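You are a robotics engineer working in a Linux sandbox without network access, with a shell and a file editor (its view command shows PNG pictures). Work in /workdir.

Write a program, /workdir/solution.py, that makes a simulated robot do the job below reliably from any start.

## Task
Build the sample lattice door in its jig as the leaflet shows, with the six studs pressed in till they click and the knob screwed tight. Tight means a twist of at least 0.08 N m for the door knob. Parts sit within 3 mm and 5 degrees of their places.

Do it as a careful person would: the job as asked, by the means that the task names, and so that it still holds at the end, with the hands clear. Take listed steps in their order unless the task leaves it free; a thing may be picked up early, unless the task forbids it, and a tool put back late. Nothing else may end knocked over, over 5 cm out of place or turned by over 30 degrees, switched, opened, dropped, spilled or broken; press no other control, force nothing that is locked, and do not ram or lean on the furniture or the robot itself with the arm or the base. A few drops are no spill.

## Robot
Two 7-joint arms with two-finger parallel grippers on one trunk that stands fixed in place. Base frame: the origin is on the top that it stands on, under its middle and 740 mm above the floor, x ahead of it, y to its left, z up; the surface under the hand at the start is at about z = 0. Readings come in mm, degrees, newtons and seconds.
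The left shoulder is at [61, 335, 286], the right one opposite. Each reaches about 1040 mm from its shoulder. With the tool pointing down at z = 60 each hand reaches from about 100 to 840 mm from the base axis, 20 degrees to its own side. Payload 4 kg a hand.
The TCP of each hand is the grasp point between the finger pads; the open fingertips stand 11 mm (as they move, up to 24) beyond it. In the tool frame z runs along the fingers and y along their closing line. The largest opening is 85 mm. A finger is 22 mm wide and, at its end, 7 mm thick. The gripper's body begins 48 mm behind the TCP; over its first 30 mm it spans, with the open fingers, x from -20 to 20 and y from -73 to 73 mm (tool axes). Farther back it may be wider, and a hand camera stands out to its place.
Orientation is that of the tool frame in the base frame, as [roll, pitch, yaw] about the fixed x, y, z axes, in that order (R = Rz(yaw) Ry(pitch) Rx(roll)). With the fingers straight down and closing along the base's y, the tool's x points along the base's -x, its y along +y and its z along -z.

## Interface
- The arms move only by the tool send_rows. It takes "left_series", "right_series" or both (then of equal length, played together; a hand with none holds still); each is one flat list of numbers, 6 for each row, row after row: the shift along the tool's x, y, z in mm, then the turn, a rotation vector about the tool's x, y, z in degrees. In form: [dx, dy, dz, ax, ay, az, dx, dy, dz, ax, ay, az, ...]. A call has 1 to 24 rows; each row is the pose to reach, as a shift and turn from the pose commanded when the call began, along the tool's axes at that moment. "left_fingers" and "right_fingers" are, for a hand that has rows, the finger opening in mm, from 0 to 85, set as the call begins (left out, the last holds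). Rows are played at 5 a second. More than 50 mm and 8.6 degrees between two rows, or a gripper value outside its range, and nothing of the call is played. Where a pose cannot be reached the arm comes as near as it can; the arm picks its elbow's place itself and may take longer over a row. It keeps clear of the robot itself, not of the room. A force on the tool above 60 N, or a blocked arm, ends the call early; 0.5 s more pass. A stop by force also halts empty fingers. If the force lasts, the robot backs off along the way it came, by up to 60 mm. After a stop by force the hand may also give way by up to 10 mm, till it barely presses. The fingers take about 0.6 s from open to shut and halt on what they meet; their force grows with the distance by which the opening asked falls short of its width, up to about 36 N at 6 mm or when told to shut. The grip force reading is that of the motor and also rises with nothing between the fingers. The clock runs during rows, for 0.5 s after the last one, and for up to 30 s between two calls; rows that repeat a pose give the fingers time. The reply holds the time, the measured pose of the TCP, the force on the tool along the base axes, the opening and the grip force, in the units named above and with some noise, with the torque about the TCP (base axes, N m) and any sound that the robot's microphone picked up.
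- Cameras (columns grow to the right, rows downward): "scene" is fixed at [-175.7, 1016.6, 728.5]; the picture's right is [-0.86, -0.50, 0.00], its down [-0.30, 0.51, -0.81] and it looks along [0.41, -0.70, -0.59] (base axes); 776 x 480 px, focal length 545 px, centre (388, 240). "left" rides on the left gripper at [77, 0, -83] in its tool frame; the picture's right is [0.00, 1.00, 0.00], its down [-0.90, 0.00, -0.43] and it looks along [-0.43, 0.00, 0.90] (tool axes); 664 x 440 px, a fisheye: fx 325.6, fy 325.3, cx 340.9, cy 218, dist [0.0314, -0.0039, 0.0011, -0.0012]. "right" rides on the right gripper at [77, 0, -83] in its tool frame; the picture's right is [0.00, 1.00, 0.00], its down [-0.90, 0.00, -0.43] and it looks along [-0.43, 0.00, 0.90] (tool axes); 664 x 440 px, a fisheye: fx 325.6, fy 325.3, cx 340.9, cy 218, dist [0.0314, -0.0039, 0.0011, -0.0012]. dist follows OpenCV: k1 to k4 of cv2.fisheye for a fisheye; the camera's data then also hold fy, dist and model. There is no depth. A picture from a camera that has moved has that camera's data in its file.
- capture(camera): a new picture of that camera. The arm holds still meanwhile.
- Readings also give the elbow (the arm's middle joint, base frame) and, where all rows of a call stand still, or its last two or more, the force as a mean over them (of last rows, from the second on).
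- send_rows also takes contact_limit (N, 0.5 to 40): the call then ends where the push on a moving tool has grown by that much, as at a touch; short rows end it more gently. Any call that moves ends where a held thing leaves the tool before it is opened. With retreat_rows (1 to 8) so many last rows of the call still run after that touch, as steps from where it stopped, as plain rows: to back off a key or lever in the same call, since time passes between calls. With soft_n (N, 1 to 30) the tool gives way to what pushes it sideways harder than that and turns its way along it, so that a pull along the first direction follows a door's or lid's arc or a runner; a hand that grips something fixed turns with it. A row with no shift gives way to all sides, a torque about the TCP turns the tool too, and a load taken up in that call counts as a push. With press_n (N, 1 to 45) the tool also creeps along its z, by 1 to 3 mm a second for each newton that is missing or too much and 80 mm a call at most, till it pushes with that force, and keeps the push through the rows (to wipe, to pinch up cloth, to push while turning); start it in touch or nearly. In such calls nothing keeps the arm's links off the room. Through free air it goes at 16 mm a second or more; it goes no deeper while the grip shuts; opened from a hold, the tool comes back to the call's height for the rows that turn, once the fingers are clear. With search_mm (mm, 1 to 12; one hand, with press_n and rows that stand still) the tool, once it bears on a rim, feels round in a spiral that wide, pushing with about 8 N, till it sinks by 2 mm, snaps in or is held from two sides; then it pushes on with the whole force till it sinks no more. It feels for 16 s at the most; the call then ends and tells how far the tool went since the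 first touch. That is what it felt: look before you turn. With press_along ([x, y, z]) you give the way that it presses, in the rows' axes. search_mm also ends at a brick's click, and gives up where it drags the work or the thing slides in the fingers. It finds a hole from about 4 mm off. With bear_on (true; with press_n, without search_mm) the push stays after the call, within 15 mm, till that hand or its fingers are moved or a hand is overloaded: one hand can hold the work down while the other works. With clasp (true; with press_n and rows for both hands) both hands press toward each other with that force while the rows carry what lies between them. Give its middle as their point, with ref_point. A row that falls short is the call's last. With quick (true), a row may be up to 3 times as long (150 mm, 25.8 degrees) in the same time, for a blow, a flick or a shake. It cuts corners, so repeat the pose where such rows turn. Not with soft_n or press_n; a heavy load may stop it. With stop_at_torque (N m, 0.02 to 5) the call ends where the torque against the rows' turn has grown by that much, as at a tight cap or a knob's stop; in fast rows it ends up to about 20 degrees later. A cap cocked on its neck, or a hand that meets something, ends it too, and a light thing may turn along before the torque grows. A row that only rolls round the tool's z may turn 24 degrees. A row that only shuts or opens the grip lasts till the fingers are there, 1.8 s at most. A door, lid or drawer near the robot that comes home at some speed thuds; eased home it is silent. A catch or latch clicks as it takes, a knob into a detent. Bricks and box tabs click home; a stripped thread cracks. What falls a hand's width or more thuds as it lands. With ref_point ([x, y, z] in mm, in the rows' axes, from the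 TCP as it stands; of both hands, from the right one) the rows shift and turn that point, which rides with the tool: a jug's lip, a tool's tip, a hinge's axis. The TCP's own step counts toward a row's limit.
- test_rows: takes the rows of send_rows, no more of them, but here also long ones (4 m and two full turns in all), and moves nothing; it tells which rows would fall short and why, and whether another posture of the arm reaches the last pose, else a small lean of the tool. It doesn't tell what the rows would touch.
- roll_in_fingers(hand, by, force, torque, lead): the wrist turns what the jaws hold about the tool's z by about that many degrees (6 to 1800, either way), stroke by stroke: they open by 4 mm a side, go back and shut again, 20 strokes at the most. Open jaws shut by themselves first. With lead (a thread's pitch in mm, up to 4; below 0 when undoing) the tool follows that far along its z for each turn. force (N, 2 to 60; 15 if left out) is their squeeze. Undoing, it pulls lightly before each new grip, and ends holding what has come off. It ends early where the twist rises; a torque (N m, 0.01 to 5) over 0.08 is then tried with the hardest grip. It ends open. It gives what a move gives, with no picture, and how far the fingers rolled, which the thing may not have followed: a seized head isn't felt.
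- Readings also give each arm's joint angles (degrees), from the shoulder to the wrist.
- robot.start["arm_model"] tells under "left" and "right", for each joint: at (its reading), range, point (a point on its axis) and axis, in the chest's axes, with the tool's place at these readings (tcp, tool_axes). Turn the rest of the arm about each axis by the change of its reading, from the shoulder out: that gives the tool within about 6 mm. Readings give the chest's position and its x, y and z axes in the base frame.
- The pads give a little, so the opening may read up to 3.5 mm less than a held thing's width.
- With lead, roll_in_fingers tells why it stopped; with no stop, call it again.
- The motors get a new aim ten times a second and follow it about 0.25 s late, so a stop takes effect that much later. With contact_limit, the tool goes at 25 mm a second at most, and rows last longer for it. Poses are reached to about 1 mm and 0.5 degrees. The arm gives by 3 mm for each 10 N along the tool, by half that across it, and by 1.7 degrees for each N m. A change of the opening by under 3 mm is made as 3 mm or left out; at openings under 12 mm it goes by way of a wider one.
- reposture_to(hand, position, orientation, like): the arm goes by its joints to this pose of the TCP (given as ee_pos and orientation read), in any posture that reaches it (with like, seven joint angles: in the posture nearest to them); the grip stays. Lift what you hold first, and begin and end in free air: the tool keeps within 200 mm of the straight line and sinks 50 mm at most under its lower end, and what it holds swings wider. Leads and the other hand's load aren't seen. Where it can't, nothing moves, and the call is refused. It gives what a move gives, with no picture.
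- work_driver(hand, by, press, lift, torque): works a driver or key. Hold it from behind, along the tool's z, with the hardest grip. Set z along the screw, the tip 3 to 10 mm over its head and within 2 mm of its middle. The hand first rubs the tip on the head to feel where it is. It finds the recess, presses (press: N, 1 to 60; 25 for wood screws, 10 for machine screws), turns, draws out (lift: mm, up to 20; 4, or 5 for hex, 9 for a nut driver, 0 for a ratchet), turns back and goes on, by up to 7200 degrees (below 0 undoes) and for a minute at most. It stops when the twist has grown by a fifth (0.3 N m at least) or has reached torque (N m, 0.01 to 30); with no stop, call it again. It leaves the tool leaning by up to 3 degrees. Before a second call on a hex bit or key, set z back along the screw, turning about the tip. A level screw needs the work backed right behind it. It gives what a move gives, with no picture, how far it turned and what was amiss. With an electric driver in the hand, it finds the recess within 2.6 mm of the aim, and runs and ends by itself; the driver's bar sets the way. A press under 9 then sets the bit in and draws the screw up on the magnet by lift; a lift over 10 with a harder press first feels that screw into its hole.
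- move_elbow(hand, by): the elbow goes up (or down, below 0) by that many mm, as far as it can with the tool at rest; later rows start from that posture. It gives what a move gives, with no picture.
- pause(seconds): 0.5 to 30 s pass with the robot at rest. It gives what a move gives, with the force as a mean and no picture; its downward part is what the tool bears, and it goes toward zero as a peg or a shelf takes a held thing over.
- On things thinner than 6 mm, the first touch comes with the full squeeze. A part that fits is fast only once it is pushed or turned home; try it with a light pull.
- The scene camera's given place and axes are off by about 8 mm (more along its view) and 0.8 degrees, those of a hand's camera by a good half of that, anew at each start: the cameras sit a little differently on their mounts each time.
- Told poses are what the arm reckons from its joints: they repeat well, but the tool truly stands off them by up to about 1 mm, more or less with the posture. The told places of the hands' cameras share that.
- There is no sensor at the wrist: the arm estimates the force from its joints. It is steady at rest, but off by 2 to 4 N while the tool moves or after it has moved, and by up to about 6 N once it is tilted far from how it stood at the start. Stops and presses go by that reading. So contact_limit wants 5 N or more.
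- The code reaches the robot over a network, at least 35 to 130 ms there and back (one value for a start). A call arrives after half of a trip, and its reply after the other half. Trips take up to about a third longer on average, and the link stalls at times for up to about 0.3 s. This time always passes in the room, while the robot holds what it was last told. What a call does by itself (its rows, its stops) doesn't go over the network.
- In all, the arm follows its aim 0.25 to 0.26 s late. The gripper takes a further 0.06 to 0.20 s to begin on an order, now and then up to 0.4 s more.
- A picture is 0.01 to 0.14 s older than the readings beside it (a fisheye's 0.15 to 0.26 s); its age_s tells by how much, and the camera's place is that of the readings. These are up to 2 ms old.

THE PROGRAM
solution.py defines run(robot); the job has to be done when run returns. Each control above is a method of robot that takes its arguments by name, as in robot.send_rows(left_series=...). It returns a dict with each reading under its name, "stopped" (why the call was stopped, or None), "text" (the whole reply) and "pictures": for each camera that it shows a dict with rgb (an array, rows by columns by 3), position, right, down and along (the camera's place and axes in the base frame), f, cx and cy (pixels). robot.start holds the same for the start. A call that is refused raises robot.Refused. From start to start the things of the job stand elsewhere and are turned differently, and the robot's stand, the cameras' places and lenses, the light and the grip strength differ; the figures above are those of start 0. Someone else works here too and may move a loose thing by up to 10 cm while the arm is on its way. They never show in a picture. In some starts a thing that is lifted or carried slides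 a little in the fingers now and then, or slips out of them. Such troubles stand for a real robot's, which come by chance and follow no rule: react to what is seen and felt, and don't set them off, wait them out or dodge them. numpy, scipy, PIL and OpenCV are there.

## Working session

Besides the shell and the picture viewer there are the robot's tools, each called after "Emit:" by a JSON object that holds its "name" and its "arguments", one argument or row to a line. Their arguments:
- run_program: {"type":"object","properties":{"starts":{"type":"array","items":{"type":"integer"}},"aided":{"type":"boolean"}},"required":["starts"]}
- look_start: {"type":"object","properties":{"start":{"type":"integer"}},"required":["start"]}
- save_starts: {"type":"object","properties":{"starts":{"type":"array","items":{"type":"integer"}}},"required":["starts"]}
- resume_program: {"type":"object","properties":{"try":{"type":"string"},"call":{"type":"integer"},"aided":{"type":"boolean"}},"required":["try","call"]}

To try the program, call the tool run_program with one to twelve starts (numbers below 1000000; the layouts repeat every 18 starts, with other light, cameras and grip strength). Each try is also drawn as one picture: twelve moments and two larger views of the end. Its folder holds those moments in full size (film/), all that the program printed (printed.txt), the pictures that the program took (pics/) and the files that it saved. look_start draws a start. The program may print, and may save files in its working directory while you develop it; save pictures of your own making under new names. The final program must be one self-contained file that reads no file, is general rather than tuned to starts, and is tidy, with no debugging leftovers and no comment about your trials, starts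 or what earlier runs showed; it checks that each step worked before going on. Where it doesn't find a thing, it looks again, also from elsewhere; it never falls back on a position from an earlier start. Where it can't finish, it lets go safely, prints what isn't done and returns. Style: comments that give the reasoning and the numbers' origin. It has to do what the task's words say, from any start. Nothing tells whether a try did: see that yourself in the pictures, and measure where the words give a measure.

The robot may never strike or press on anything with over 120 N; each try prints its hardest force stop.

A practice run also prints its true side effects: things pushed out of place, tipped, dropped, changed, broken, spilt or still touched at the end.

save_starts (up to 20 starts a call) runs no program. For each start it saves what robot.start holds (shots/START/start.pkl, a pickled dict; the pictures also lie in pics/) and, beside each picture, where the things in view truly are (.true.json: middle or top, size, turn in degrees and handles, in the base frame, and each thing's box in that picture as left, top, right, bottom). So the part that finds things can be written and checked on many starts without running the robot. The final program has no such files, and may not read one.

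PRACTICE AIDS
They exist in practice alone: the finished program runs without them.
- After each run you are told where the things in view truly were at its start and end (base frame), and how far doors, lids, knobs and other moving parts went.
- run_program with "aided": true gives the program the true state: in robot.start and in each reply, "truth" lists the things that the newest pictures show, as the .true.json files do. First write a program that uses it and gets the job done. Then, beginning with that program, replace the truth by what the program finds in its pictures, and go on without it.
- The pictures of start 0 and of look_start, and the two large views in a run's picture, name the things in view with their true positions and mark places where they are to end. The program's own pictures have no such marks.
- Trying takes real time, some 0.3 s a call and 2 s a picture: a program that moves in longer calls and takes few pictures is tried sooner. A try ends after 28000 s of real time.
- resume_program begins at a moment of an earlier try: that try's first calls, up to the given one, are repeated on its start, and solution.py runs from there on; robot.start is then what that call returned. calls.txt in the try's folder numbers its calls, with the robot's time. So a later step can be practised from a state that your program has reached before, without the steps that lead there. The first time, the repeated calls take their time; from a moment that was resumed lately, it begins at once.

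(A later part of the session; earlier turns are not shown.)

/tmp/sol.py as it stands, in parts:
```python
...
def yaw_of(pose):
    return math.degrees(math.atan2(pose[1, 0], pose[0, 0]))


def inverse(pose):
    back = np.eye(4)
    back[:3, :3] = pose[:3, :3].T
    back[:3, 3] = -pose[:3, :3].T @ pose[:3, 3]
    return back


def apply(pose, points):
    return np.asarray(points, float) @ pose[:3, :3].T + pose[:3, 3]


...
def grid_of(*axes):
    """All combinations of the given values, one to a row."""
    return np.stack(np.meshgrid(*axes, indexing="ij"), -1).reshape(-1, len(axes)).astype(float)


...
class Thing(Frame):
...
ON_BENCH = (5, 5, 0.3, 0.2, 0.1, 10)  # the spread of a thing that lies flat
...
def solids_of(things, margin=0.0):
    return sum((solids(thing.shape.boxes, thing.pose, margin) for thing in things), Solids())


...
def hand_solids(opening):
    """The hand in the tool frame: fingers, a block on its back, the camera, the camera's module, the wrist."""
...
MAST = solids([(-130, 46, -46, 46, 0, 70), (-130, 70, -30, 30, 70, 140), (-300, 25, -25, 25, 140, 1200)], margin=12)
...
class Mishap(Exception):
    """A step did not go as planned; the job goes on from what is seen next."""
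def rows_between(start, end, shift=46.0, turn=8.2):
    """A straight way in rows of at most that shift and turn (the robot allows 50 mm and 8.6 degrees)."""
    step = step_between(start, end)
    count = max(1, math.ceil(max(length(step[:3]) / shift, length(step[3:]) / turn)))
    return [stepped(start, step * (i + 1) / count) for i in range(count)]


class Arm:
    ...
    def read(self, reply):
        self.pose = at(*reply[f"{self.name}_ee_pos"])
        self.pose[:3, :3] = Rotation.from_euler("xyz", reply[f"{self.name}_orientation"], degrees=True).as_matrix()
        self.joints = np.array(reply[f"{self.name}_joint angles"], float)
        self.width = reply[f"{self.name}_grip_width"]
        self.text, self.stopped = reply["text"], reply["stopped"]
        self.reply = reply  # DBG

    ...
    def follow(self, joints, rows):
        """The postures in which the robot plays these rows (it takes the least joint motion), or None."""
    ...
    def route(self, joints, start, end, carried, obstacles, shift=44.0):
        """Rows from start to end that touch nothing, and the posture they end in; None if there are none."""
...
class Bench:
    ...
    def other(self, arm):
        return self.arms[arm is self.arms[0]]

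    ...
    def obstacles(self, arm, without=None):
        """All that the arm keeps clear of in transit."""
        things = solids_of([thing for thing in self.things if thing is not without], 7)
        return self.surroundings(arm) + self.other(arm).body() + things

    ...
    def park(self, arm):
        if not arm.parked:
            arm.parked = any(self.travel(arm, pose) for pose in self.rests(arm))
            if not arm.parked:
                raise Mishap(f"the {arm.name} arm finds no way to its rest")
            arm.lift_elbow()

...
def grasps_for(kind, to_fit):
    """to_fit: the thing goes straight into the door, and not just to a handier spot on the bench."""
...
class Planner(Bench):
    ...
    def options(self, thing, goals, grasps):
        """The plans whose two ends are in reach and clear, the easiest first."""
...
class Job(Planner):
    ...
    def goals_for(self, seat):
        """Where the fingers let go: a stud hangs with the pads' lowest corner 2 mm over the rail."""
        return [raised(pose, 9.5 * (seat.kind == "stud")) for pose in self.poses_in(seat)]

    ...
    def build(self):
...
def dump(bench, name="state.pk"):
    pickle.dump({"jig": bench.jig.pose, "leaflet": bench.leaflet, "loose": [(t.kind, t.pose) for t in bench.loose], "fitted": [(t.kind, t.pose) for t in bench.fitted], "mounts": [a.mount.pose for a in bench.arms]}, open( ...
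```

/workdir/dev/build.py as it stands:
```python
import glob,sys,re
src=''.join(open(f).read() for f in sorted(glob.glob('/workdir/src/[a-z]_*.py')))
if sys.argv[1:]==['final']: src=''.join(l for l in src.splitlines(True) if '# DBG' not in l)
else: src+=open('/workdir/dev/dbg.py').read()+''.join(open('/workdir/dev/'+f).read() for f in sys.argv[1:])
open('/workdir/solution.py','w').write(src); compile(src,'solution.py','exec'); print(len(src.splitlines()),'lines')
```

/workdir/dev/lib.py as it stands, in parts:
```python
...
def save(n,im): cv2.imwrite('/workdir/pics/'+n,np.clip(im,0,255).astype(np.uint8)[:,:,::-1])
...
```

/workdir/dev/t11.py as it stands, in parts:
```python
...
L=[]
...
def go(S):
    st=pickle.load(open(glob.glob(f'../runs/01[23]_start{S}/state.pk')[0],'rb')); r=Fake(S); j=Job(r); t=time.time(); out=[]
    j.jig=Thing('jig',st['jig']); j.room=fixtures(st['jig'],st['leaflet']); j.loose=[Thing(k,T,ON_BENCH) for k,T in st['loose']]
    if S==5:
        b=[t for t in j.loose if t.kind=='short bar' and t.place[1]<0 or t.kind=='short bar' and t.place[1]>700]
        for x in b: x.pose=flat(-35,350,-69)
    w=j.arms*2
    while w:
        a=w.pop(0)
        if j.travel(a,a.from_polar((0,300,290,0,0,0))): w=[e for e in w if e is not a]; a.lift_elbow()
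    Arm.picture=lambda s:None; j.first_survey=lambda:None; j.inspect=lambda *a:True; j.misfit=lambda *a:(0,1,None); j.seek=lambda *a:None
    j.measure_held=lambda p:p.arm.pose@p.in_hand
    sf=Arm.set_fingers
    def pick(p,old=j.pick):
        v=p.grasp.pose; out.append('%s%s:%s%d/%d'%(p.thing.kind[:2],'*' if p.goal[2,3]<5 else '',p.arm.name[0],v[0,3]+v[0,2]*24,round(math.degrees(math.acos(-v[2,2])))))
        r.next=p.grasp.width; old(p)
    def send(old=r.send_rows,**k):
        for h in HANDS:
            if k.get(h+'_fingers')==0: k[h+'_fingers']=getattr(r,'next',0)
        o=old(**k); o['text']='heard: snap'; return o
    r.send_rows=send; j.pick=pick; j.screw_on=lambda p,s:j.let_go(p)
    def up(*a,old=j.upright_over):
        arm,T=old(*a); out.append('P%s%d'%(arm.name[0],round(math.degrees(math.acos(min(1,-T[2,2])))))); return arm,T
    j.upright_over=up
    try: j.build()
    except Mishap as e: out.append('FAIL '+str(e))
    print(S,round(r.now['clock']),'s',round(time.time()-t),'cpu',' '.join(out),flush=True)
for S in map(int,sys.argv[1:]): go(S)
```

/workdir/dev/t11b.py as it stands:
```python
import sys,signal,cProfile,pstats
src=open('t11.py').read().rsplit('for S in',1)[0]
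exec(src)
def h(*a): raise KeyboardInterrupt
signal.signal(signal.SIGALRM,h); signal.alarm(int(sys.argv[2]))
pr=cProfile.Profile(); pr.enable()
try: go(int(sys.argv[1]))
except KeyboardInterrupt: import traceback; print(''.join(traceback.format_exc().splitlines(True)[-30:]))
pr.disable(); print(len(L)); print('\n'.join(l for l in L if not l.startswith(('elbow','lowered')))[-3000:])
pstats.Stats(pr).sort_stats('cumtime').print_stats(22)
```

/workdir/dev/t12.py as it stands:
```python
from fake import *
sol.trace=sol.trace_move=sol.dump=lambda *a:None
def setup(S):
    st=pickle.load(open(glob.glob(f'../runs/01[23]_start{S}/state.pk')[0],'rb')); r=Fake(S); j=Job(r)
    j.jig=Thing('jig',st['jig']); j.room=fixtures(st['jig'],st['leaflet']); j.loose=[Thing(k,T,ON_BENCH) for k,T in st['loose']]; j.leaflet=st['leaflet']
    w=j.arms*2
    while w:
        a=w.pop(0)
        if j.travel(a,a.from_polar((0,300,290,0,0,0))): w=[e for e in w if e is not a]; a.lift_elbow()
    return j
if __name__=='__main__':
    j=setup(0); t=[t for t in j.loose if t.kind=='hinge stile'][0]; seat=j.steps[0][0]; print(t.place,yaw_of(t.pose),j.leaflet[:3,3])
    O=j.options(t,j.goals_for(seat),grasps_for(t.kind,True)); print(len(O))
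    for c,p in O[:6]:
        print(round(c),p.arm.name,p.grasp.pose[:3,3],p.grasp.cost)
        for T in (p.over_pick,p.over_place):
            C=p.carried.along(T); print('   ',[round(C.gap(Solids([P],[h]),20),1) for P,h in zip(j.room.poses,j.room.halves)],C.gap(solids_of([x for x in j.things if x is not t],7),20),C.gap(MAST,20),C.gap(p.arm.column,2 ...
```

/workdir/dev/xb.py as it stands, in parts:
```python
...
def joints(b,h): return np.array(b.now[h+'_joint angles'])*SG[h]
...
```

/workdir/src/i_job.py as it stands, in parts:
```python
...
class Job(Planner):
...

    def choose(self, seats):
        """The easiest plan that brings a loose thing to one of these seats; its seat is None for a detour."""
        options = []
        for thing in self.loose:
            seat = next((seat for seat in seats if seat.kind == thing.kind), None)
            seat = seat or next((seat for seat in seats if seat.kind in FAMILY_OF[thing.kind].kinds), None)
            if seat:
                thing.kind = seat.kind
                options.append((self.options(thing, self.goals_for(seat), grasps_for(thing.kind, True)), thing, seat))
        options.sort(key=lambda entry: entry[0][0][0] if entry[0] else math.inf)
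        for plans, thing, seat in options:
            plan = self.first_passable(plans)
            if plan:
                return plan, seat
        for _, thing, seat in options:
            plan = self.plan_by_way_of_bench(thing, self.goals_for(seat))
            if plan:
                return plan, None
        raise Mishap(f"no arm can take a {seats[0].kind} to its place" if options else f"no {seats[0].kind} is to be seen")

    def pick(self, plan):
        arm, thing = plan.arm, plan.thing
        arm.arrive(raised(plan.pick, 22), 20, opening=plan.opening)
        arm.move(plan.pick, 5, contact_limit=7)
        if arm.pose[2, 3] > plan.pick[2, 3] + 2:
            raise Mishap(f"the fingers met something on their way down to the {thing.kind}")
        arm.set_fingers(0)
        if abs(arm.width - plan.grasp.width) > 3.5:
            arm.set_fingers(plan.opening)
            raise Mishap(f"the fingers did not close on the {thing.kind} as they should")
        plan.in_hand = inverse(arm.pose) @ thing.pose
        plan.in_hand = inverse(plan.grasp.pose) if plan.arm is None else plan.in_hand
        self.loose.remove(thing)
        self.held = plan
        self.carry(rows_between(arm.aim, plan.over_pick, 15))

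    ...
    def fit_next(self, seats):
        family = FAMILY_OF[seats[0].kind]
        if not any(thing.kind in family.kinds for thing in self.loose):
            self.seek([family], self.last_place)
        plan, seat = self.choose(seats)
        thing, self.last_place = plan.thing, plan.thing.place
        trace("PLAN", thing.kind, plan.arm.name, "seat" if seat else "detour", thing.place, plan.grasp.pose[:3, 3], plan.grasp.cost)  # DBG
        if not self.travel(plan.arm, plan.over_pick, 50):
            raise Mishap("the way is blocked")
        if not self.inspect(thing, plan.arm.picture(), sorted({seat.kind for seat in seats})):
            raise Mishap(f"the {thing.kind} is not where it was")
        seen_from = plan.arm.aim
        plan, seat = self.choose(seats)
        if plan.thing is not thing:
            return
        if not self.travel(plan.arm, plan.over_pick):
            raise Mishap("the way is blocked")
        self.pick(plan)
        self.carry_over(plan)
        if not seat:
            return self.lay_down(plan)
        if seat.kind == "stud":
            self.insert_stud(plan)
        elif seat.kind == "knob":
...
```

```bash
cd /workdir/dev; timeout 100 python3 t11b.py 0 25 2>&1 | cut -c1-200 | grep "^PLAN\|^MIS\|^Try" | head -20
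```

```text
PLAN lock stile right seat [479.2 -61.4  -0.1] [-0.  -0.  32.4] 0.0
PLAN hinge stile left seat [569.8 530.9   0.1] [ 0.   0.  32.4] 0.0
PLAN head rail left seat [304.5 361.    0.2] [ 4.2  0.  37.9] 5.0
PLAN lock rail left seat [489.8 289.1   0.2] [-20.    0.   36.4] 6.666666666666667
PLAN kick rail left detour [289.7 427.1   0.2] [-82.3  -0.   37. ] 44.16666666666667
PLAN kick rail left seat [284.4 420.6   0. ] [ 8.3 -0.  38.7] 10.0
PLAN stud left seat [474.2 422.3   0.4] [13.1  0.  28.5] 18.0
PLAN stud left seat [347.5 525.1   0.3] [13.1  0.  28.5] 18.0
PLAN stud left detour [363.4 590.8   0.3] [ 3.5  0.  28.5] 10.0
```

```bash
cd /workdir/dev; cat > t13.py <<'E'
from t12 import *
S=int(sys.argv[1]); j=setup(S); print(j.arms[0].limits.T)
for t in [t for t in j.loose if t.kind=='stud']:
  print('stud',t.place,round(yaw_of(t.pose)))
  for seat in j.steps[2][::5]:
    O=j.options(t,j.goals_for(seat),grasps_for(t.kind,True)); out=[]
    for c,p in O[:14]:
        arm=p.arm; j.park(j.other(arm))
        there = arm.route(arm.joints, arm.aim, p.over_pick, hand_solids(max(arm.opening, 50)), j.obstacles(arm))
        down = there and arm.follow(there[1], rows_between(p.over_pick, p.pick))
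        over = down and arm.route(there[1], p.over_pick, p.over_place, p.carried, j.obstacles(arm, p.thing))
        down2 = over and arm.follow(over[1], rows_between(p.over_place, p.place))
        out.append('%d%s%d'%(c,p.arm.name[0],bool(there)+bool(down)+bool(over)+bool(down2)))
        if down2: break
    print('   ',len(O),*out)
E
time python3 t13.py 0
```

```text
[[-175. -126. -175.    2. -175. -117. -175.]
 [ 175.  126.  175.  145.  175.  117.  175.]]
stud [474.2 422.3   0.4] -90
    31 49l4
    28 34l4
stud [347.5 525.1   0.3] -17
    38 33l4
    27 32l2 35l4
stud [ 63.  463.7   0.3] -123
    0
    0
stud [363.4 590.8   0.3] 87
    11 35l4
    5 36l2 39l4
stud [436.3 176.    0.2] 55
    0
    0
stud [260.7 319.4   0.2] -3
    0
    0
real	0m2.398s
user	0m2.410s
sys	0m0.071s
```

```bash
cd /workdir; python3 - <<'E'
s=open('src/i_job.py').read()
s=s.replace('''    def choose(self, seats):
        """The easiest plan that brings a loose thing to one of these seats; its seat is None for a detour."""
        options = []
        for thing in self.loose:
''','''    def choose(self, seats, things):
        """The easiest plan that brings one of the things to one of the seats; its seat is None for a detour."""
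        options = []
        for thing in things:
''')
s=s.replace('''        plan, seat = self.choose(seats)
        thing, self.last_place''','''        plan, seat = self.choose(seats, self.loose)
        thing, self.last_place''')
s=s.replace('''        seen_from = plan.arm.aim
        plan, seat = self.choose(seats)
        if plan.thing is not thing:
            return
''','''        plan, seat = self.choose(seats, [thing])
''')
s=s.replace('''        plan.in_hand = inverse(plan.grasp.pose) if plan.arm is None else plan.in_hand
''','')
open('src/i_job.py','w').write(s)
E
cd dev; (timeout 280 python3 t11.py 0 1 5 8 10 > /tmp/a.txt 2>&1 &) ; timeout 280 python3 t11.py 13 15 16 17 > /tmp/b.txt 2>&1; sleep 20; cat /tmp/a.txt /tmp/b.txt | cut -c1-700
```

```text
Trying again: no arm can take a stud to its place
Trying again: no arm can take a stud to its place
Trying again: no arm can take a stud to its place
Trying again: no arm can take a stud to its place
Trying again: no arm can take a stud to its place
0 436 s 84 cpu lo:r0/0 hi:l0/0 he:l0/10 lo:l-20/0 ki*:l-65/45 ki:l0/20 st:l5/18 st:l5/18 st*:l-4/20 st:l2/30 st*:l-5/40 st*:r-5/0 st:l5/18 st*:l12/40 st:l2/30 st*:r-2/0 FAIL no arm can take a stud to its place
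Trying again: no arm can take a lock stile to its place
Trying again: no arm can take a lock stile to its place
Trying again: no arm can take a lock stile to its place
Trying again: no arm can take a lock stile to its place
Trying again: no arm can take a lock stile to its place
1 37 s 2 cpu hi:l0/0 FAIL no arm can take a lock stile to its place
Trying again: no arm can take a stud to its place
Trying again: no arm can take a stud to its place
Trying again: no arm can take a stud to its place
Trying again: no arm can take a stud to its place
Trying again: no arm can take a stud to its place
5 364 s 15 cpu hi:l0/0 lo:l0/10 ki:l0/0 lo:l0/0 he:l0/10 st*:l12/0 st:l5/18 st*:l-5/0 st:l2/30 st*:l11/20 st:l5/18 st*:l-5/20 st:l5/18 st*:l12/0 st:l2/30 FAIL no arm can take a stud to its place
8 620 s 21 cpu hi:l-15/32 lo:l25/10 lo:l0/10 ki:l0/10 he:r20/0 st:r2/30 st:r2/30 st:r5/18 st:l5/18 st:l2/30 st*:l-5/20 st:r5/18 Pr0 Pr0 Pr0 Pr0 Pr0 Pl0 mu:l0/45 pa:r0/10 pa:r0/20 lo:r0/20 lo:r-20/32 sh:r0/0 sh:r0/20 sh:r0/20 kn:r0/10
10 649 s 28 cpu hi:l0/0 lo:l0/10 lo:l0/0 ki:l0/0 he:l0/10 st:l5/18 st:l2/30 st:l2/30 st*:l-2/20 st:l5/18 st*:l-5/40 st:l5/18 st*:l12/0 st:l5/18 Pl0 Pl0 Pl0 Pl0 Pl0 Pl12 mu:l0/0 pa:l0/10 pa:l0/20 lo:l0/10 lo:l0/0 sh:l0/10 sh:l0/10 sh:l41/32 kn:l0/0
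```

```bash
cd /workdir/dev; python3 - <<'E'
s=open('t11.py').read()
s=s.replace('''    except Mishap as e: out.append('FAIL '+str(e))''','''    except Mishap as e:
        out.append('FAIL '+str(e)); pickle.dump({'loose':[(t.kind,t.pose) for t in j.loose],'fitted':[(t.kind,t.pose) for t in j.fitted],'now':r.now,'open':[[x.thing is None for x in st_] for st_ in j.steps],'parked':[a.parked for a in j.arms]},open(f'/tmp/fail{S}.pk','wb'))''')
s=s.replace("    try: j.build()","    def rec():\n        raise Mishap(L[-1])\n    j.recover=rec\n    try: j.build()")
open('t11.py','w').write(s)
E
cat > t14.py <<'E'
from t12 import *
def load(S):
    j=setup(S); f=pickle.load(open(f'/tmp/fail{S}.pk','rb')); j.loose=[Thing(k,T,ON_BENCH) for k,T in f['loose']]; j.fitted=[Thing(k,T) for k,T in f['fitted']]
    j.robot.now=f['now']
    for a,p in zip(j.arms,f['parked']): a.read(f['now']); a.aim=a.pose; a.parked=p; j.robot.arms[a.name].read(f['now'])
    seats=next([s for s,o in zip(st,op) if o] for st,op in zip(j.steps,f['open']) if any(op)); return j,seats
def stage(j,p):
    arm=p.arm; j.park(j.other(arm))
    there = arm.route(arm.joints, arm.aim, p.over_pick, hand_solids(max(arm.opening, 50)), j.obstacles(arm))
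    down = there and arm.follow(there[1], rows_between(p.over_pick, p.pick))
    over = down and arm.route(there[1], p.over_pick, p.over_place, p.carried, j.obstacles(arm, p.thing))
    down2 = over and arm.follow(over[1], rows_between(p.over_place, p.place))
    return bool(there)+bool(down)+bool(over)+bool(down2)
if __name__=='__main__':
  for S in map(int,sys.argv[1:]):
    j,seats=load(S); print('==',S,j.jig.place,[a.joints.round() for a in j.arms])
    for t in j.loose:
        if t.kind==seats[0].kind:
            O=j.options(t,j.goals_for(seats[0]),grasps_for(t.kind,True)); T=j.options(t,[t.pose],grasps_for(t.kind,False))
            print(t.kind,t.place,round(yaw_of(t.pose)),'direct',len(O),['%d%s%d'%(c,p.arm.name[0],stage(j,p)) for c,p in O[:8]],'takers',len(T),['%d%s%d'%(c,p.arm.name[0],stage(j,p)) for c,p in T[:8]])
E
(timeout 200 python3 t11.py 0 > /tmp/a.txt 2>&1 &) ; timeout 200 python3 t11.py 1 5 > /tmp/b.txt 2>&1; sleep 30; python3 t14.py 0 1 5
```

```text
Traceback (most recent call last):
  File "/workdir/dev/t14.py", line 16, in <module>
    j,seats=load(S); print('==',S,j.jig.place,[a.joints.round() for a in j.arms])
            ~~~~^^^
  File "/workdir/dev/t14.py", line 3, in load
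    j=setup(S); f=pickle.load(open(f'/tmp/fail{S}.pk','rb')); j.loose=[Thing(k,T,ON_BENCH) for k,T in f['loose']]; j.fitted=[Thing(k,T) for k,T in f['fitted']]
                              ~~~~^^^^^^^^^^^^^^^^^^^^^^^^^
FileNotFoundError: [Errno 2] No such file or directory: '/tmp/fail0.pk'
```

```bash
cd /workdir/dev; sleep 45; cat /tmp/a.txt /tmp/b.txt | cut -c1-300; python3 t14.py 0 1 5
```

```text
Trying again: no arm can take a stud to its place
0 434 s 52 cpu lo:r0/0 hi:l0/0 he:l0/10 lo:l-20/0 ki*:l-65/45 ki:l0/20 st:l5/18 st:l5/18 st*:l-4/20 st:l2/30 st*:l-5/40 st*:r-5/0 st:l5/18 st*:l12/40 st:l2/30 st*:r-2/0 FAIL MISHAP no arm can take a stud to its place
Trying again: no arm can take a lock stile to its place
1 36 s 1 cpu hi:l0/0 FAIL MISHAP no arm can take a lock stile to its place
Trying again: no arm can take a stud to its place
5 363 s 14 cpu hi:l0/0 lo:l0/10 ki:l0/0 lo:l0/0 he:l0/10 st*:l12/0 st:l5/18 st*:l-5/0 st:l2/30 st*:l11/20 st:l5/18 st*:l-5/20 st:l5/18 st*:l12/0 st:l2/30 FAIL MISHAP no arm can take a stud to its place
== 0 [324.6 120.6  -0. ] [array([-57.,   7.,  15., 108.,  -2.,  65.,   3.]), array([ 71.,  37.,  -9., 102.,   8.,  42., 138.])]
stud [164.6 120.5   0. ] 132 direct 5 ['30r0', '30r0', '30r0', '32r0', '37r0'] takers 40 ['4r0', '4r0', '4r0', '4r0', '4r0', '4r0', '14r0', '14r0']
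== 1 [325.  320.9  -0.1] [array([  9.,  25.,  10., 125.,  -8.,  30., -83.]), array([-10.,  15.,  75., 109., -15.,  68.,  20.])]
lock stile [488.9 149.4   0. ] -89 direct 0 [] takers 0 []
== 5 [224.6 620.4   0. ] [array([ -53.,   64.,    2.,   73.,   20.,   99., -162.]), array([ 22.,   9.,  49., 109.,  -7.,  65.,  10.])]
stud [193.4 819.5   0.1] 160 direct 0 [] takers 0 []
```

```bash
cd /workdir/dev; cat > plot.py <<'E'
from t14 import *
def plot(j,c,half,sc,extra=()):
    im=np.full((int(2*half*sc),)*2+(3,),255,np.uint8)
    def put(S,col,fill=False):
        for P,h in zip(S.poses,S.halves):
            q=apply(P,grid_of(*zip(-h,h))); u=np.c_[c[1]-q[:,1],c[0]-q[:,0]]*sc+half*sc
            cv2.polylines(im,[cv2.convexHull(np.clip(u,-1e4,1e4).astype(np.int32))],True,col,1)
    put(j.room,(255,150,150)); put(MAST+j.arms[0].column+j.arms[1].column,(150,150,150)); put(solids_of([j.jig]+j.fitted),(0,0,255)); put(solids_of(j.loose),(0,120,0))
    for S in extra: put(S,(255,0,255))
    return im
if __name__=='__main__':
    save('p.png',np.hstack([plot(load(S)[0],c,140,1.8) for S,c in ((0,(164,120)),(1,(489,149)),(5,(193,819)))]))
E
python3 plot.py
```

```text
(no output)
```

View /workdir/pics/p.png

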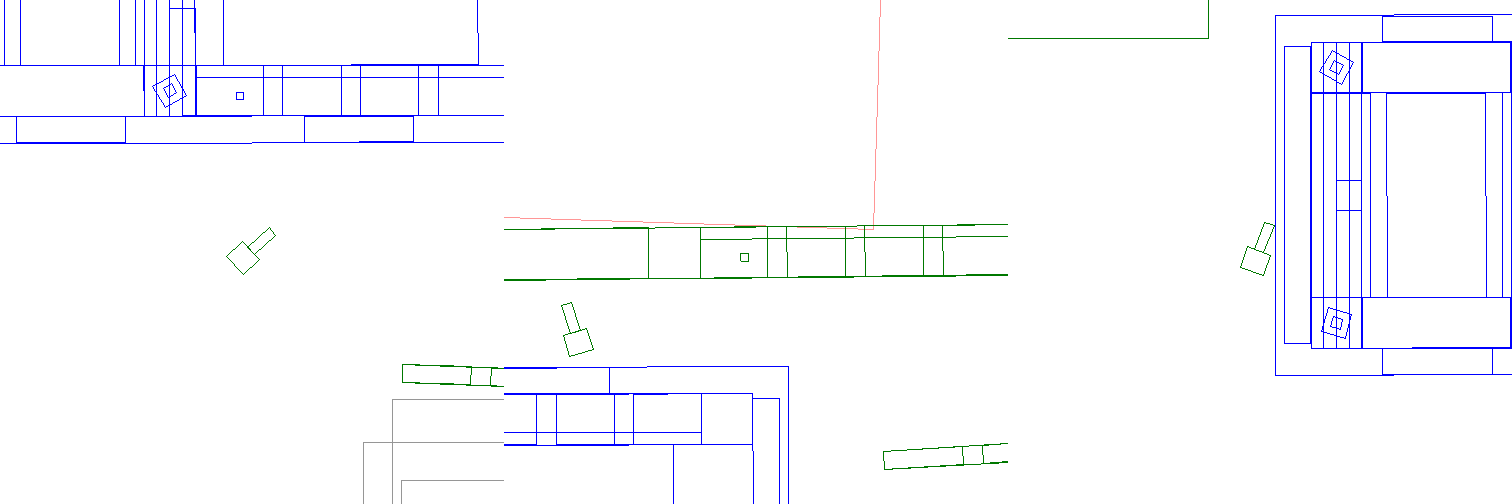

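```bash
cd /workdir; cat dev/r_survey.py dev/t10.py; python3 dev/build.py r_survey.py
```

```text
def run(robot):
    t=time.process_time(); b = Bench(robot)
    try:
        b.first_survey(); dump(b)
        print("missing", {f.kinds[0]: b.missing(f) for f in FAMILIES if b.missing(f)}, round(time.process_time()-t))
    except Exception: trace(traceback.format_exc()); print(traceback.format_exc()[-400:])
from lib import *
N={'raised panel':'panel','long lattice bar':'long bar','short lattice bar':'short bar','door stud':'stud'}
for d in sorted(glob.glob('../runs/012_*')):
    S=d.split('start')[1]; st=pickle.load(open(d+'/state.pk','rb')); seen={}
    for f in glob.glob(f'../shots/{S}/pics/*.true.json'):
        for t in json.load(open(f))['things']: seen[tuple(t['centre'])]=N.get(t['name'],t['name'])
    E=[];bad=[]
    for c,n in seen.items():
        k,T=min(st['loose'],key=lambda e:length(e[1][:2,3]-c[:2])); b=SHAPES[k].boxes; m=apply(T,(b.min((0,2))+b.max((0,2)))/2)
        e=length(m[:2]-c[:2]); E.append(e)
        if k!=n.replace('door ','') or e>2.5: bad.append((n,k,round(e,1)))
    L=inverse(st['jig'])@st['leaflet']; q=[float(l.split()[-1]) for l in open(d+'/log.txt') if ' found ' in l]
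    print(S,st['jig'][:3,3],round(yaw_of(st['jig']),2),'leaf',L[:2,3].round(),round(yaw_of(L),1),'err',round(np.median(E),1),'minq',min(q),bad)
1723 lines
```

Emit:
{"name": "run_program", "arguments": {
  "starts": [2,3,4,5,6,7,9,11,12,14]
}}

```text
start 2: the program ran to its end; ended at 89 s after 39 calls; force stops 0; side effects: none; picture: runs/013_start2/film.png
truly, at the start (base frame, mm): hinge stile middle [487.0, 410.0, 11.0], turned -90.0 degrees; lock stile middle [482.0, -19.0, 16.0], turned -85.0 degrees; kick rail middle [305.0, 578.0, 10.0], turned -90.0 degrees; lock rail middle [305.0, 510.0, 10.0], turned -88.0 degrees; head rail middle [308.0, 452.0, 10.0], turned -94.0 degrees; muntin middle [208.0, 674.0, 6.0], turned 152.0 degrees; raised panel middle [237.0, -99.0, 9.0], turned -3.0 degrees; long lattice bar middle [385.0, -88.0, 6.0], turned -92.0 degrees; raised panel middle [251.0, -258.0, 9.0], turned 3.0 degrees; long lattice bar middle [427.0, -83.0, 6.0], turned -90.0 degrees; short lattice bar middle [134.0, 4.0, 6.0], turned 119.0 degrees; short lattice bar middle [330.0, -157.0, 6.0], turned 1.0 degrees; short lattice bar middle [167.0, 134.0, 6.0], turned -28.0 degrees; door stud middle [552.0, 471.0, 7.0], turned -119.0 degrees; door stud middle [442.0, 390.0, 7.0], turned -173.0 degrees; door stud middle [352.0, 649.0, 7.0], turned -108.0 degrees
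truly, at the end (base frame, mm): hinge stile middle [487.0, 410.0, 11.0], turned -90.0 degrees; lock stile middle [482.0, -19.0, 16.0], turned -85.0 degrees; kick rail middle [305.0, 578.0, 10.0], turned -90.0 degrees; lock rail middle [305.0, 510.0, 10.0], turned -88.0 degrees; head rail middle [308.0, 452.0, 10.0], turned -94.0 degrees; muntin middle [208.0, 674.0, 6.0], turned 152.0 degrees; raised panel middle [237.0, -99.0, 9.0], turned -3.0 degrees; long lattice bar middle [385.0, -88.0, 6.0], turned -92.0 degrees; raised panel middle [251.0, -258.0, 9.0], turned 3.0 degrees; long lattice bar middle [427.0, -83.0, 6.0], turned -90.0 degrees; short lattice bar middle [134.0, 4.0, 6.0], turned 119.0 degrees; short lattice bar middle [330.0, -157.0, 6.0], turned 1.0 degrees; short lattice bar middle [167.0, 134.0, 6.0], turned -28.0 degrees; door stud middle [552.0, 471.0, 7.0], turned -119.0 degrees; door stud middle [442.0, 390.0, 7.0], turned -173.0 degrees; door stud middle [352.0, 649.0, 7.0], turned -108.0 degrees
missing {} 34

start 3: the program ran to its end; ended at 88 s after 39 calls; force stops 0; side effects: none; picture: runs/013_start3/film.png
truly, at the start (base frame, mm): hinge stile middle [484.0, 173.0, 11.0], turned 89.0 degrees; lock stile middle [485.0, -266.0, 16.0], turned -89.0 degrees; kick rail middle [305.0, 278.0, 10.0], turned -90.0 degrees; lock rail middle [303.0, 223.0, 10.0], turned -87.0 degrees; head rail middle [289.0, 166.0, 10.0], turned -92.0 degrees; muntin middle [424.0, 406.0, 6.0], turned -166.0 degrees; raised panel middle [230.0, -450.0, 9.0], turned -6.0 degrees; long lattice bar middle [458.0, -577.0, 6.0], turned 172.0 degrees; raised panel middle [191.0, -562.0, 9.0], turned -166.0 degrees; long lattice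 bar middle [477.0, -470.0, 6.0], turned -5.0 degrees; short lattice bar middle [440.0, -368.0, 6.0], turned 6.0 degrees; short lattice bar middle [228.0, -322.0, 6.0], turned -111.0 degrees; short lattice bar middle [310.0, -389.0, 6.0], turned -98.0 degrees; door stud middle [161.0, 321.0, 7.0], turned 70.0 degrees; door stud middle [166.0, 103.0, 7.0], turned -157.0 degrees; door stud middle [547.0, 148.0, 7.0], turned 21.0 degrees
truly, at the end (base frame, mm): hinge stile middle [484.0, 173.0, 11.0], turned 89.0 degrees; lock stile middle [485.0, -266.0, 16.0], turned -89.0 degrees; kick rail middle [305.0, 278.0, 10.0], turned -90.0 degrees; lock rail middle [303.0, 223.0, 10.0], turned -87.0 degrees; head rail middle [289.0, 166.0, 10.0], turned -92.0 degrees; muntin middle [424.0, 406.0, 6.0], turned -166.0 degrees; raised panel middle [230.0, -450.0, 9.0], turned -6.0 degrees; long lattice bar middle [458.0, -577.0, 6.0], turned 172.0 degrees; raised panel middle [191.0, -562.0, 9.0], turned -166.0 degrees; long lattice bar middle [477.0, -470.0, 6.0], turned -5.0 degrees; short lattice bar middle [440.0, -368.0, 6.0], turned 6.0 degrees; short lattice bar middle [228.0, -322.0, 6.0], turned -111.0 degrees; short lattice bar middle [310.0, -389.0, 6.0], turned -98.0 degrees; door stud middle [161.0, 321.0, 7.0], turned 70.0 degrees; door stud middle [166.0, 103.0, 7.0], turned -157.0 degrees; door stud middle [547.0, 148.0, 7.0], turned 21.0 degrees
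missing {} 34

start 4: the program ran to its end; ended at 78 s after 37 calls; force stops 0; side effects: none; picture: runs/013_start4/film.png
truly, at the start (base frame, mm): hinge stile middle [487.0, 210.0, 11.0], turned -90.0 degrees; lock stile middle [465.0, -200.0, 16.0], turned -88.0 degrees; kick rail middle [238.0, 361.0, 10.0], turned -104.0 degrees; lock rail middle [290.0, 501.0, 10.0], turned 99.0 degrees; head rail middle [299.0, 279.0, 10.0], turned -80.0 degrees; muntin middle [458.0, 519.0, 6.0], turned 180.0 degrees; raised panel middle [303.0, -348.0, 9.0], turned 18.0 degrees; long lattice bar middle [385.0, -289.0, 6.0], turned -97.0 degrees; raised panel middle [168.0, -347.0, 9.0], turned 80.0 degrees; long lattice bar middle [422.0, -305.0, 6.0], turned -90.0 degrees; short lattice bar middle [141.0, -84.0, 6.0], turned -56.0 degrees; short lattice bar middle [455.0, -493.0, 6.0], turned 70.0 degrees; short lattice bar middle [224.0, -214.0, 6.0], turned -123.0 degrees; door stud middle [218.0, 439.0, 7.0], turned -1.0 degrees; door stud middle [363.0, 367.0, 7.0], turned 112.0 degrees; door stud middle [444.0, 163.0, 7.0], turned 127.0 degrees
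truly, at the end (base frame, mm): hinge stile middle [487.0, 210.0, 11.0], turned -90.0 degrees; lock stile middle [465.0, -200.0, 16.0], turned -88.0 degrees; kick rail middle [238.0, 361.0, 10.0], turned -104.0 degrees; lock rail middle [290.0, 501.0, 10.0], turned 99.0 degrees; head rail middle [299.0, 279.0, 10.0], turned -80.0 degrees; muntin middle [458.0, 519.0, 6.0], turned 180.0 degrees; raised panel middle [303.0, -348.0, 9.0], turned 18.0 degrees; long lattice bar middle [385.0, -289.0, 6.0], turned -97.0 degrees; raised panel middle [168.0, -347.0, 9.0], turned 80.0 degrees; long lattice bar middle [422.0, -305.0, 6.0], turned -90.0 degrees; short lattice bar middle [141.0, -84.0, 6.0], turned -56.0 degrees; short lattice bar middle [455.0, -493.0, 6.0], turned 70.0 degrees; short lattice bar middle [224.0, -214.0, 6.0], turned -123.0 degrees; door stud middle [218.0, 439.0, 7.0], turned -1.0 degrees; door stud middle [363.0, 367.0, 7.0], turned 112.0 degrees; door stud middle [444.0, 163.0, 7.0], turned 127.0 degrees
missing {} 29

start 5: the program ran to its end; ended at 76 s after 36 calls; force stops 0; side effects: none; picture: runs/013_start5/film.png
truly, at the start (base frame, mm): hinge stile middle [385.0, 810.0, 11.0], turned -91.0 degrees; lock stile middle [392.0, 439.0, 16.0], turned 87.0 degrees; kick rail middle [131.0, 1002.0, 10.0], turned -79.0 degrees; lock rail middle [153.0, 932.0, 10.0], turned -90.0 degrees; head rail middle [177.0, 882.0, 10.0], turned -92.0 degrees; muntin middle [131.0, 1088.0, 6.0], turned -138.0 degrees; raised panel middle [175.0, 280.0, 9.0], turned -13.0 degrees; long lattice bar middle [259.0, 299.0, 6.0], turned -86.0 degrees; raised panel middle [223.0, 110.0, 9.0], turned -16.0 degrees; long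 lattice bar middle [308.0, 318.0, 6.0], turned -94.0 degrees; short lattice bar middle [-10.0, 532.0, 6.0], turned 158.0 degrees; short lattice bar middle [-35.0, 350.0, 6.0], turned -159.0 degrees; short lattice bar middle [22.0, 127.0, 6.0], turned 62.0 degrees; door stud middle [264.0, 1022.0, 7.0], turned -161.0 degrees; door stud middle [8.0, 788.0, 7.0], turned 102.0 degrees; door stud middle [477.0, 1020.0, 7.0], turned -137.0 degrees
truly, at the end (base frame, mm): hinge stile middle [385.0, 810.0, 11.0], turned -91.0 degrees; lock stile middle [392.0, 439.0, 16.0], turned 87.0 degrees; kick rail middle [131.0, 1002.0, 10.0], turned -79.0 degrees; lock rail middle [153.0, 932.0, 10.0], turned -90.0 degrees; head rail middle [177.0, 882.0, 10.0], turned -92.0 degrees; muntin middle [131.0, 1088.0, 6.0], turned -138.0 degrees; raised panel middle [175.0, 280.0, 9.0], turned -13.0 degrees; raised panel middle [223.0, 110.0, 9.0], turned -16.0 degrees; long lattice bar middle [308.0, 318.0, 6.0], turned -94.0 degrees; short lattice bar middle [-10.0, 532.0, 6.0], turned 158.0 degrees; short lattice bar middle [-35.0, 350.0, 6.0], turned -159.0 degrees; short lattice bar middle [22.0, 127.0, 6.0], turned 62.0 degrees; door stud middle [264.0, 1022.0, 7.0], turned -161.0 degrees; door stud middle [8.0, 788.0, 7.0], turned 102.0 degrees; door stud middle [477.0, 1020.0, 7.0], turned -137.0 degrees; door stud middle [195.0, 817.0, 7.0], turned -22.0 degrees
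missing {} 29

start 6: the program ran to its end; ended at 99 s after 39 calls; force stops 0; side effects: none; picture: runs/013_start6/film.png
truly, at the start (base frame, mm): hinge stile middle [437.0, 460.0, 11.0], turned -90.0 degrees; lock stile middle [408.0, 87.0, 16.0], turned -89.0 degrees; kick rail middle [218.0, 749.0, 10.0], turned -105.0 degrees; lock rail middle [114.0, 614.0, 10.0], turned -63.0 degrees; head rail middle [261.0, 501.0, 10.0], turned -91.0 degrees; muntin middle [452.0, 718.0, 6.0], turned 66.0 degrees; raised panel middle [203.0, -75.0, 9.0], turned 9.0 degrees; long lattice bar middle [345.0, -49.0, 6.0], turned -89.0 degrees; raised panel middle [109.0, -74.0, 9.0], turned 86.0 degrees; long lattice bar middle [372.0, -55.0, 6.0], turned -90.0 degrees; short lattice bar middle [259.0, 40.0, 6.0], turned -98.0 degrees; short lattice bar middle [232.0, 0.0, 6.0], turned -90.0 degrees; short lattice bar middle [127.0, 166.0, 6.0], turned -170.0 degrees; door stud middle [495.0, 638.0, 7.0], turned -137.0 degrees; door stud middle [520.0, 515.0, 7.0], turned 39.0 degrees; door stud middle [249.0, 646.0, 7.0], turned -65.0 degrees
truly, at the end (base frame, mm): hinge stile middle [437.0, 460.0, 11.0], turned -90.0 degrees; lock stile middle [408.0, 87.0, 16.0], turned -89.0 degrees; kick rail middle [218.0, 749.0, 10.0], turned -105.0 degrees; lock rail middle [114.0, 614.0, 10.0], turned -63.0 degrees; head rail middle [261.0, 501.0, 10.0], turned -91.0 degrees; muntin middle [452.0, 718.0, 6.0], turned 66.0 degrees; raised panel middle [203.0, -75.0, 9.0], turned 9.0 degrees; long lattice bar middle [345.0, -49.0, 6.0], turned -89.0 degrees; raised panel middle [109.0, -74.0, 9.0], turned 86.0 degrees; long lattice bar middle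 [372.0, -55.0, 6.0], turned -90.0 degrees; short lattice bar middle [259.0, 40.0, 6.0], turned -98.0 degrees; short lattice bar middle [232.0, 0.0, 6.0], turned -90.0 degrees; short lattice bar middle [127.0, 166.0, 6.0], turned -170.0 degrees; door stud middle [495.0, 638.0, 7.0], turned -137.0 degrees; door stud middle [520.0, 515.0, 7.0], turned 39.0 degrees; door stud middle [249.0, 646.0, 7.0], turned -65.0 degrees
missing {} 34

start 7: the program ran to its end; ended at 92 s after 40 calls; force stops 0; side effects: none; picture: runs/013_start7/film.png
truly, at the start (base frame, mm): hinge stile middle [480.0, 333.0, 11.0], turned -91.0 degrees; lock stile middle [476.0, -104.0, 16.0], turned -89.0 degrees; kick rail middle [296.0, 474.0, 10.0], turned -88.0 degrees; lock rail middle [305.0, 422.0, 10.0], turned -90.0 degrees; head rail middle [278.0, 364.0, 10.0], turned -92.0 degrees; muntin middle [345.0, 540.0, 6.0], turned 11.0 degrees; raised panel middle [342.0, -244.0, 9.0], turned 169.0 degrees; long lattice bar middle [193.0, 100.0, 6.0], turned 91.0 degrees; raised panel middle [272.0, -409.0, 9.0], turned 156.0 degrees; long lattice bar middle [418.0, -304.0, 6.0], turned -86.0 degrees; short lattice bar middle [352.0, -152.0, 6.0], turned 115.0 degrees; short lattice bar middle [178.0, -265.0, 6.0], turned 77.0 degrees; short lattice bar middle [138.0, -102.0, 6.0], turned -142.0 degrees; door stud middle [144.0, 530.0, 7.0], turned -64.0 degrees; door stud middle [326.0, 592.0, 7.0], turned 166.0 degrees; door stud middle [491.0, 579.0, 7.0], turned -47.0 degrees
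truly, at the end (base frame, mm): hinge stile middle [480.0, 333.0, 11.0], turned -91.0 degrees; lock stile middle [476.0, -104.0, 16.0], turned -89.0 degrees; kick rail middle [296.0, 474.0, 10.0], turned -88.0 degrees; lock rail middle [305.0, 422.0, 10.0], turned -90.0 degrees; head rail middle [278.0, 364.0, 10.0], turned -92.0 degrees; muntin middle [345.0, 540.0, 6.0], turned 11.0 degrees; raised panel middle [342.0, -244.0, 9.0], turned 169.0 degrees; long lattice bar middle [193.0, 100.0, 6.0], turned 91.0 degrees; raised panel middle [272.0, -409.0, 9.0], turned 156.0 degrees; long lattice bar middle [418.0, -304.0, 6.0], turned -86.0 degrees; short lattice bar middle [352.0, -152.0, 6.0], turned 115.0 degrees; short lattice bar middle [178.0, -265.0, 6.0], turned 77.0 degrees; short lattice bar middle [138.0, -102.0, 6.0], turned -142.0 degrees; door stud middle [144.0, 530.0, 7.0], turned -64.0 degrees; door stud middle [326.0, 592.0, 7.0], turned 166.0 degrees; door stud middle [491.0, 579.0, 7.0], turned -47.0 degrees
missing {} 35

start 9: the program ran to its end; ended at 131 s after 43 calls; force stops 0; side effects: none; picture: runs/013_start9/film.png
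truly, at the start (base frame, mm): hinge stile middle [542.0, 593.0, 11.0], turned -98.0 degrees; lock stile middle [427.0, -71.0, 16.0], turned -90.0 degrees; kick rail middle [75.0, 506.0, 10.0], turned -16.0 degrees; lock rail middle [260.0, 474.0, 10.0], turned -86.0 degrees; head rail middle [225.0, 400.0, 10.0], turned -92.0 degrees; muntin middle [195.0, 592.0, 6.0], turned -106.0 degrees; raised panel middle [227.0, -238.0, 9.0], turned -21.0 degrees; long lattice bar middle [313.0, -185.0, 6.0], turned -85.0 degrees; raised panel middle [193.0, -367.0, 9.0], turned -178.0 degrees; long lattice bar middle [374.0, -196.0, 6.0], turned -97.0 degrees; short lattice bar middle [129.0, 89.0, 6.0], turned 180.0 degrees; short lattice bar middle [197.0, -114.0, 6.0], turned 46.0 degrees; short lattice bar middle [125.0, -18.0, 6.0], turned -103.0 degrees; door stud middle [421.0, 662.0, 7.0], turned -62.0 degrees; door stud middle [439.0, 488.0, 7.0], turned -124.0 degrees; door stud middle [442.0, 288.0, 7.0], turned -152.0 degrees
truly, at the end (base frame, mm): hinge stile middle [542.0, 593.0, 11.0], turned -98.0 degrees; lock stile middle [427.0, -71.0, 16.0], turned -90.0 degrees; kick rail middle [75.0, 506.0, 10.0], turned -16.0 degrees; lock rail middle [260.0, 474.0, 10.0], turned -86.0 degrees; head rail middle [225.0, 400.0, 10.0], turned -92.0 degrees; muntin middle [195.0, 592.0, 6.0], turned -106.0 degrees; raised panel middle [227.0, -238.0, 9.0], turned -21.0 degrees; long lattice bar middle [313.0, -185.0, 6.0], turned -85.0 degrees; raised panel middle [193.0, -367.0, 9.0], turned -178.0 degrees; long lattice bar middle [374.0, -196.0, 6.0], turned -97.0 degrees; short lattice bar middle [129.0, 89.0, 6.0], turned 180.0 degrees; short lattice bar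 middle [197.0, -114.0, 6.0], turned 46.0 degrees; short lattice bar middle [125.0, -18.0, 6.0], turned -103.0 degrees; door stud middle [421.0, 662.0, 7.0], turned -62.0 degrees; door stud middle [439.0, 488.0, 7.0], turned -124.0 degrees; door stud middle [442.0, 288.0, 7.0], turned -152.0 degrees
missing {} 41

start 11: the program ran to its end; ended at 86 s after 39 calls; force stops 0; side effects: none; picture: runs/013_start11/film.png
truly, at the start (base frame, mm): hinge stile middle [492.0, 439.0, 11.0], turned -89.0 degrees; lock stile middle [471.0, 46.0, 16.0], turned -90.0 degrees; kick rail middle [288.0, 589.0, 10.0], turned -90.0 degrees; lock rail middle [216.0, 510.0, 10.0], turned -89.0 degrees; head rail middle [305.0, 460.0, 10.0], turned -90.0 degrees; muntin middle [331.0, 681.0, 6.0], turned -84.0 degrees; raised panel middle [311.0, -109.0, 9.0], turned -59.0 degrees; long lattice bar middle [385.0, -80.0, 6.0], turned -88.0 degrees; raised panel middle [118.0, -183.0, 9.0], turned 43.0 degrees; long lattice bar middle [424.0, -80.0, 6.0], turned -93.0 degrees; short lattice bar middle [234.0, -1.0, 6.0], turned -112.0 degrees; short lattice bar middle [309.0, -244.0, 6.0], turned 8.0 degrees; short lattice bar middle [220.0, -155.0, 6.0], turned 7.0 degrees; door stud middle [129.0, 655.0, 7.0], turned 143.0 degrees; door stud middle [189.0, 688.0, 7.0], turned -46.0 degrees; door stud middle [256.0, 423.0, 7.0], turned 164.0 degrees
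truly, at the end (base frame, mm): hinge stile middle [492.0, 439.0, 11.0], turned -89.0 degrees; lock stile middle [471.0, 46.0, 16.0], turned -90.0 degrees; kick rail middle [288.0, 589.0, 10.0], turned -90.0 degrees; lock rail middle [216.0, 510.0, 10.0], turned -89.0 degrees; head rail middle [305.0, 460.0, 10.0], turned -90.0 degrees; muntin middle [331.0, 681.0, 6.0], turned -84.0 degrees; raised panel middle [311.0, -109.0, 9.0], turned -59.0 degrees; long lattice bar middle [385.0, -80.0, 6.0], turned -88.0 degrees; raised panel middle [118.0, -183.0, 9.0], turned 43.0 degrees; long lattice bar middle [424.0, -80.0, 6.0], turned -93.0 degrees; short lattice bar middle [234.0, -1.0, 6.0], turned -112.0 degrees; short lattice bar middle [309.0, -244.0, 6.0], turned 8.0 degrees; short lattice bar middle [220.0, -155.0, 6.0], turned 7.0 degrees; door stud middle [129.0, 655.0, 7.0], turned 143.0 degrees; door stud middle [189.0, 688.0, 7.0], turned -46.0 degrees; door stud middle [256.0, 423.0, 7.0], turned 164.0 degrees
missing {} 34

start 12: the program ran to its end; ended at 90 s after 39 calls; force stops 0; side effects: none; picture: runs/013_start12/film.png
truly, at the start (base frame, mm): hinge stile middle [486.0, 442.0, 11.0], turned -87.0 degrees; lock stile middle [499.0, 27.0, 16.0], turned -89.0 degrees; kick rail middle [285.0, 591.0, 10.0], turned -93.0 degrees; lock rail middle [278.0, 524.0, 10.0], turned -80.0 degrees; head rail middle [305.0, 460.0, 10.0], turned -90.0 degrees; muntin middle [560.0, 497.0, 6.0], turned -103.0 degrees; raised panel middle [163.0, -125.0, 9.0], turned -32.0 degrees; long lattice bar middle [379.0, -97.0, 6.0], turned -92.0 degrees; raised panel middle [256.0, -298.0, 9.0], turned -153.0 degrees; long lattice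 bar middle [437.0, -73.0, 6.0], turned 94.0 degrees; short lattice bar middle [120.0, 100.0, 6.0], turned 86.0 degrees; short lattice bar middle [190.0, -32.0, 6.0], turned -118.0 degrees; short lattice bar middle [577.0, -190.0, 6.0], turned 138.0 degrees; door stud middle [621.0, 642.0, 7.0], turned 15.0 degrees; door stud middle [265.0, 714.0, 7.0], turned -122.0 degrees; door stud middle [122.0, 575.0, 7.0], turned 56.0 degrees
truly, at the end (base frame, mm): hinge stile middle [486.0, 442.0, 11.0], turned -87.0 degrees; lock stile middle [499.0, 27.0, 16.0], turned -89.0 degrees; kick rail middle [285.0, 591.0, 10.0], turned -93.0 degrees; lock rail middle [278.0, 524.0, 10.0], turned -80.0 degrees; head rail middle [305.0, 460.0, 10.0], turned -90.0 degrees; muntin middle [560.0, 497.0, 6.0], turned -103.0 degrees; raised panel middle [163.0, -125.0, 9.0], turned -32.0 degrees; long lattice bar middle [379.0, -97.0, 6.0], turned -92.0 degrees; raised panel middle [256.0, -298.0, 9.0], turned -153.0 degrees; long lattice bar middle [437.0, -73.0, 6.0], turned 94.0 degrees; short lattice bar middle [120.0, 100.0, 6.0], turned 86.0 degrees; short lattice bar middle [190.0, -32.0, 6.0], turned -118.0 degrees; short lattice bar middle [577.0, -190.0, 6.0], turned 138.0 degrees; door stud middle [621.0, 642.0, 7.0], turned 15.0 degrees; door stud middle [265.0, 714.0, 7.0], turned -122.0 degrees; door stud middle [122.0, 575.0, 7.0], turned 56.0 degrees
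missing {} 32

start 14: the program ran to its end; ended at 86 s after 39 calls; force stops 0; side effects: none; picture: runs/013_start14/film.png
truly, at the start (base frame, mm): hinge stile middle [487.0, 96.0, 11.0], turned -89.0 degrees; lock stile middle [496.0, -277.0, 16.0], turned -90.0 degrees; kick rail middle [240.0, 297.0, 10.0], turned -76.0 degrees; lock rail middle [305.0, 223.0, 10.0], turned -90.0 degrees; head rail middle [261.0, 158.0, 10.0], turned 91.0 degrees; muntin middle [408.0, 406.0, 6.0], turned 13.0 degrees; raised panel middle [324.0, -619.0, 9.0], turned -15.0 degrees; long lattice bar middle [433.0, -552.0, 6.0], turned 174.0 degrees; raised panel middle [148.0, -540.0, 9.0], turned 132.0 degrees; long lattice bar middle [434.0, -262.0, 6.0], turned 90.0 degrees; short lattice bar middle [354.0, -445.0, 6.0], turned -17.0 degrees; short lattice bar middle [126.0, -71.0, 6.0], turned 113.0 degrees; short lattice bar middle [184.0, -240.0, 6.0], turned 172.0 degrees; door stud middle [198.0, 415.0, 7.0], turned 26.0 degrees; door stud middle [520.0, 301.0, 7.0], turned 162.0 degrees; door stud middle [326.0, 358.0, 7.0], turned 4.0 degrees
truly, at the end (base frame, mm): hinge stile middle [487.0, 96.0, 11.0], turned -89.0 degrees; lock stile middle [496.0, -277.0, 16.0], turned -90.0 degrees; kick rail middle [240.0, 297.0, 10.0], turned -76.0 degrees; lock rail middle [305.0, 223.0, 10.0], turned -90.0 degrees; head rail middle [261.0, 158.0, 10.0], turned 91.0 degrees; muntin middle [408.0, 406.0, 6.0], turned 13.0 degrees; raised panel middle [324.0, -619.0, 9.0], turned -15.0 degrees; long lattice bar middle [433.0, -552.0, 6.0], turned 174.0 degrees; raised panel middle [148.0, -540.0, 9.0], turned 132.0 degrees; long lattice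 bar middle [434.0, -262.0, 6.0], turned 90.0 degrees; short lattice bar middle [354.0, -445.0, 6.0], turned -17.0 degrees; short lattice bar middle [126.0, -71.0, 6.0], turned 113.0 degrees; short lattice bar middle [184.0, -240.0, 6.0], turned 172.0 degrees; door stud middle [198.0, 415.0, 7.0], turned 26.0 degrees; door stud middle [520.0, 301.0, 7.0], turned 162.0 degrees; door stud middle [326.0, 358.0, 7.0], turned 4.0 degrees
missing {} 33
```

```bash
cd /workdir/dev; sed -i 's#runs/012_\*#runs/013_*#' t10.py; python3 t10.py; mkdir -p ../states; for d in ../runs/012_* ../runs/013_*; do cp $d/state.pk ../states/${d##*start}.pk; done; sed -i "s#glob.glob(f'../runs/01\[23\]_start{S}/state.pk')\[0\]#f'../states/{S}.pk'#" t11.py t12.py; ls ../states | wc -l
```

```text
11 [324.1 220.9  -0.1] -89.9 leaf [-19. 215.] -1.8 err 1.1 minq 0.5 [('hinge stile', 'hinge stile', np.float64(3.0)), ('muntin', 'muntin', np.float64(2.7))]
12 [324.7 219.8  -0.2] -90.03 leaf [ 81. 215.] 1.3 err 1.1 minq 0.57 [('stud', 'stud', np.float64(2.7))]
14 [325.2 -79.4  -0.1] -89.92 leaf [ 19. 210.] 1.6 err 0.7 minq 0.63 []
2 [325.1 220.4  -0.2] -89.94 leaf [ 10. 205.] 0.0 err 0.9 minq 0.55 []
3 [324.3 -80.2  -0.2] -90.05 leaf [ 20. 215.] -0.0 err 1.2 minq 0.63 [('hinge stile', 'hinge stile', np.float64(3.2))]
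4 [325.5  19.5  -0.2] -89.94 leaf [-31. 205.] -1.3 err 1.1 minq 0.59 []
5 [224.7 620.6   0. ] -89.98 leaf [ 59. 216.] 1.6 err 0.8 minq 0.53 []
6 [274.4 270.5  -0.1] 90.03 leaf [  1. 160.] 12.2 err 0.7 minq 0.5 []
7 [324.8 120.5  -0. ] -89.96 leaf [-80. 210.] -3.1 err 1.1 minq 0.63 []
9 [274.8 169.6  -0.4] -90.02 leaf [ 20. 215.] 0.0 err 0.8 minq 0.56 []
18
```

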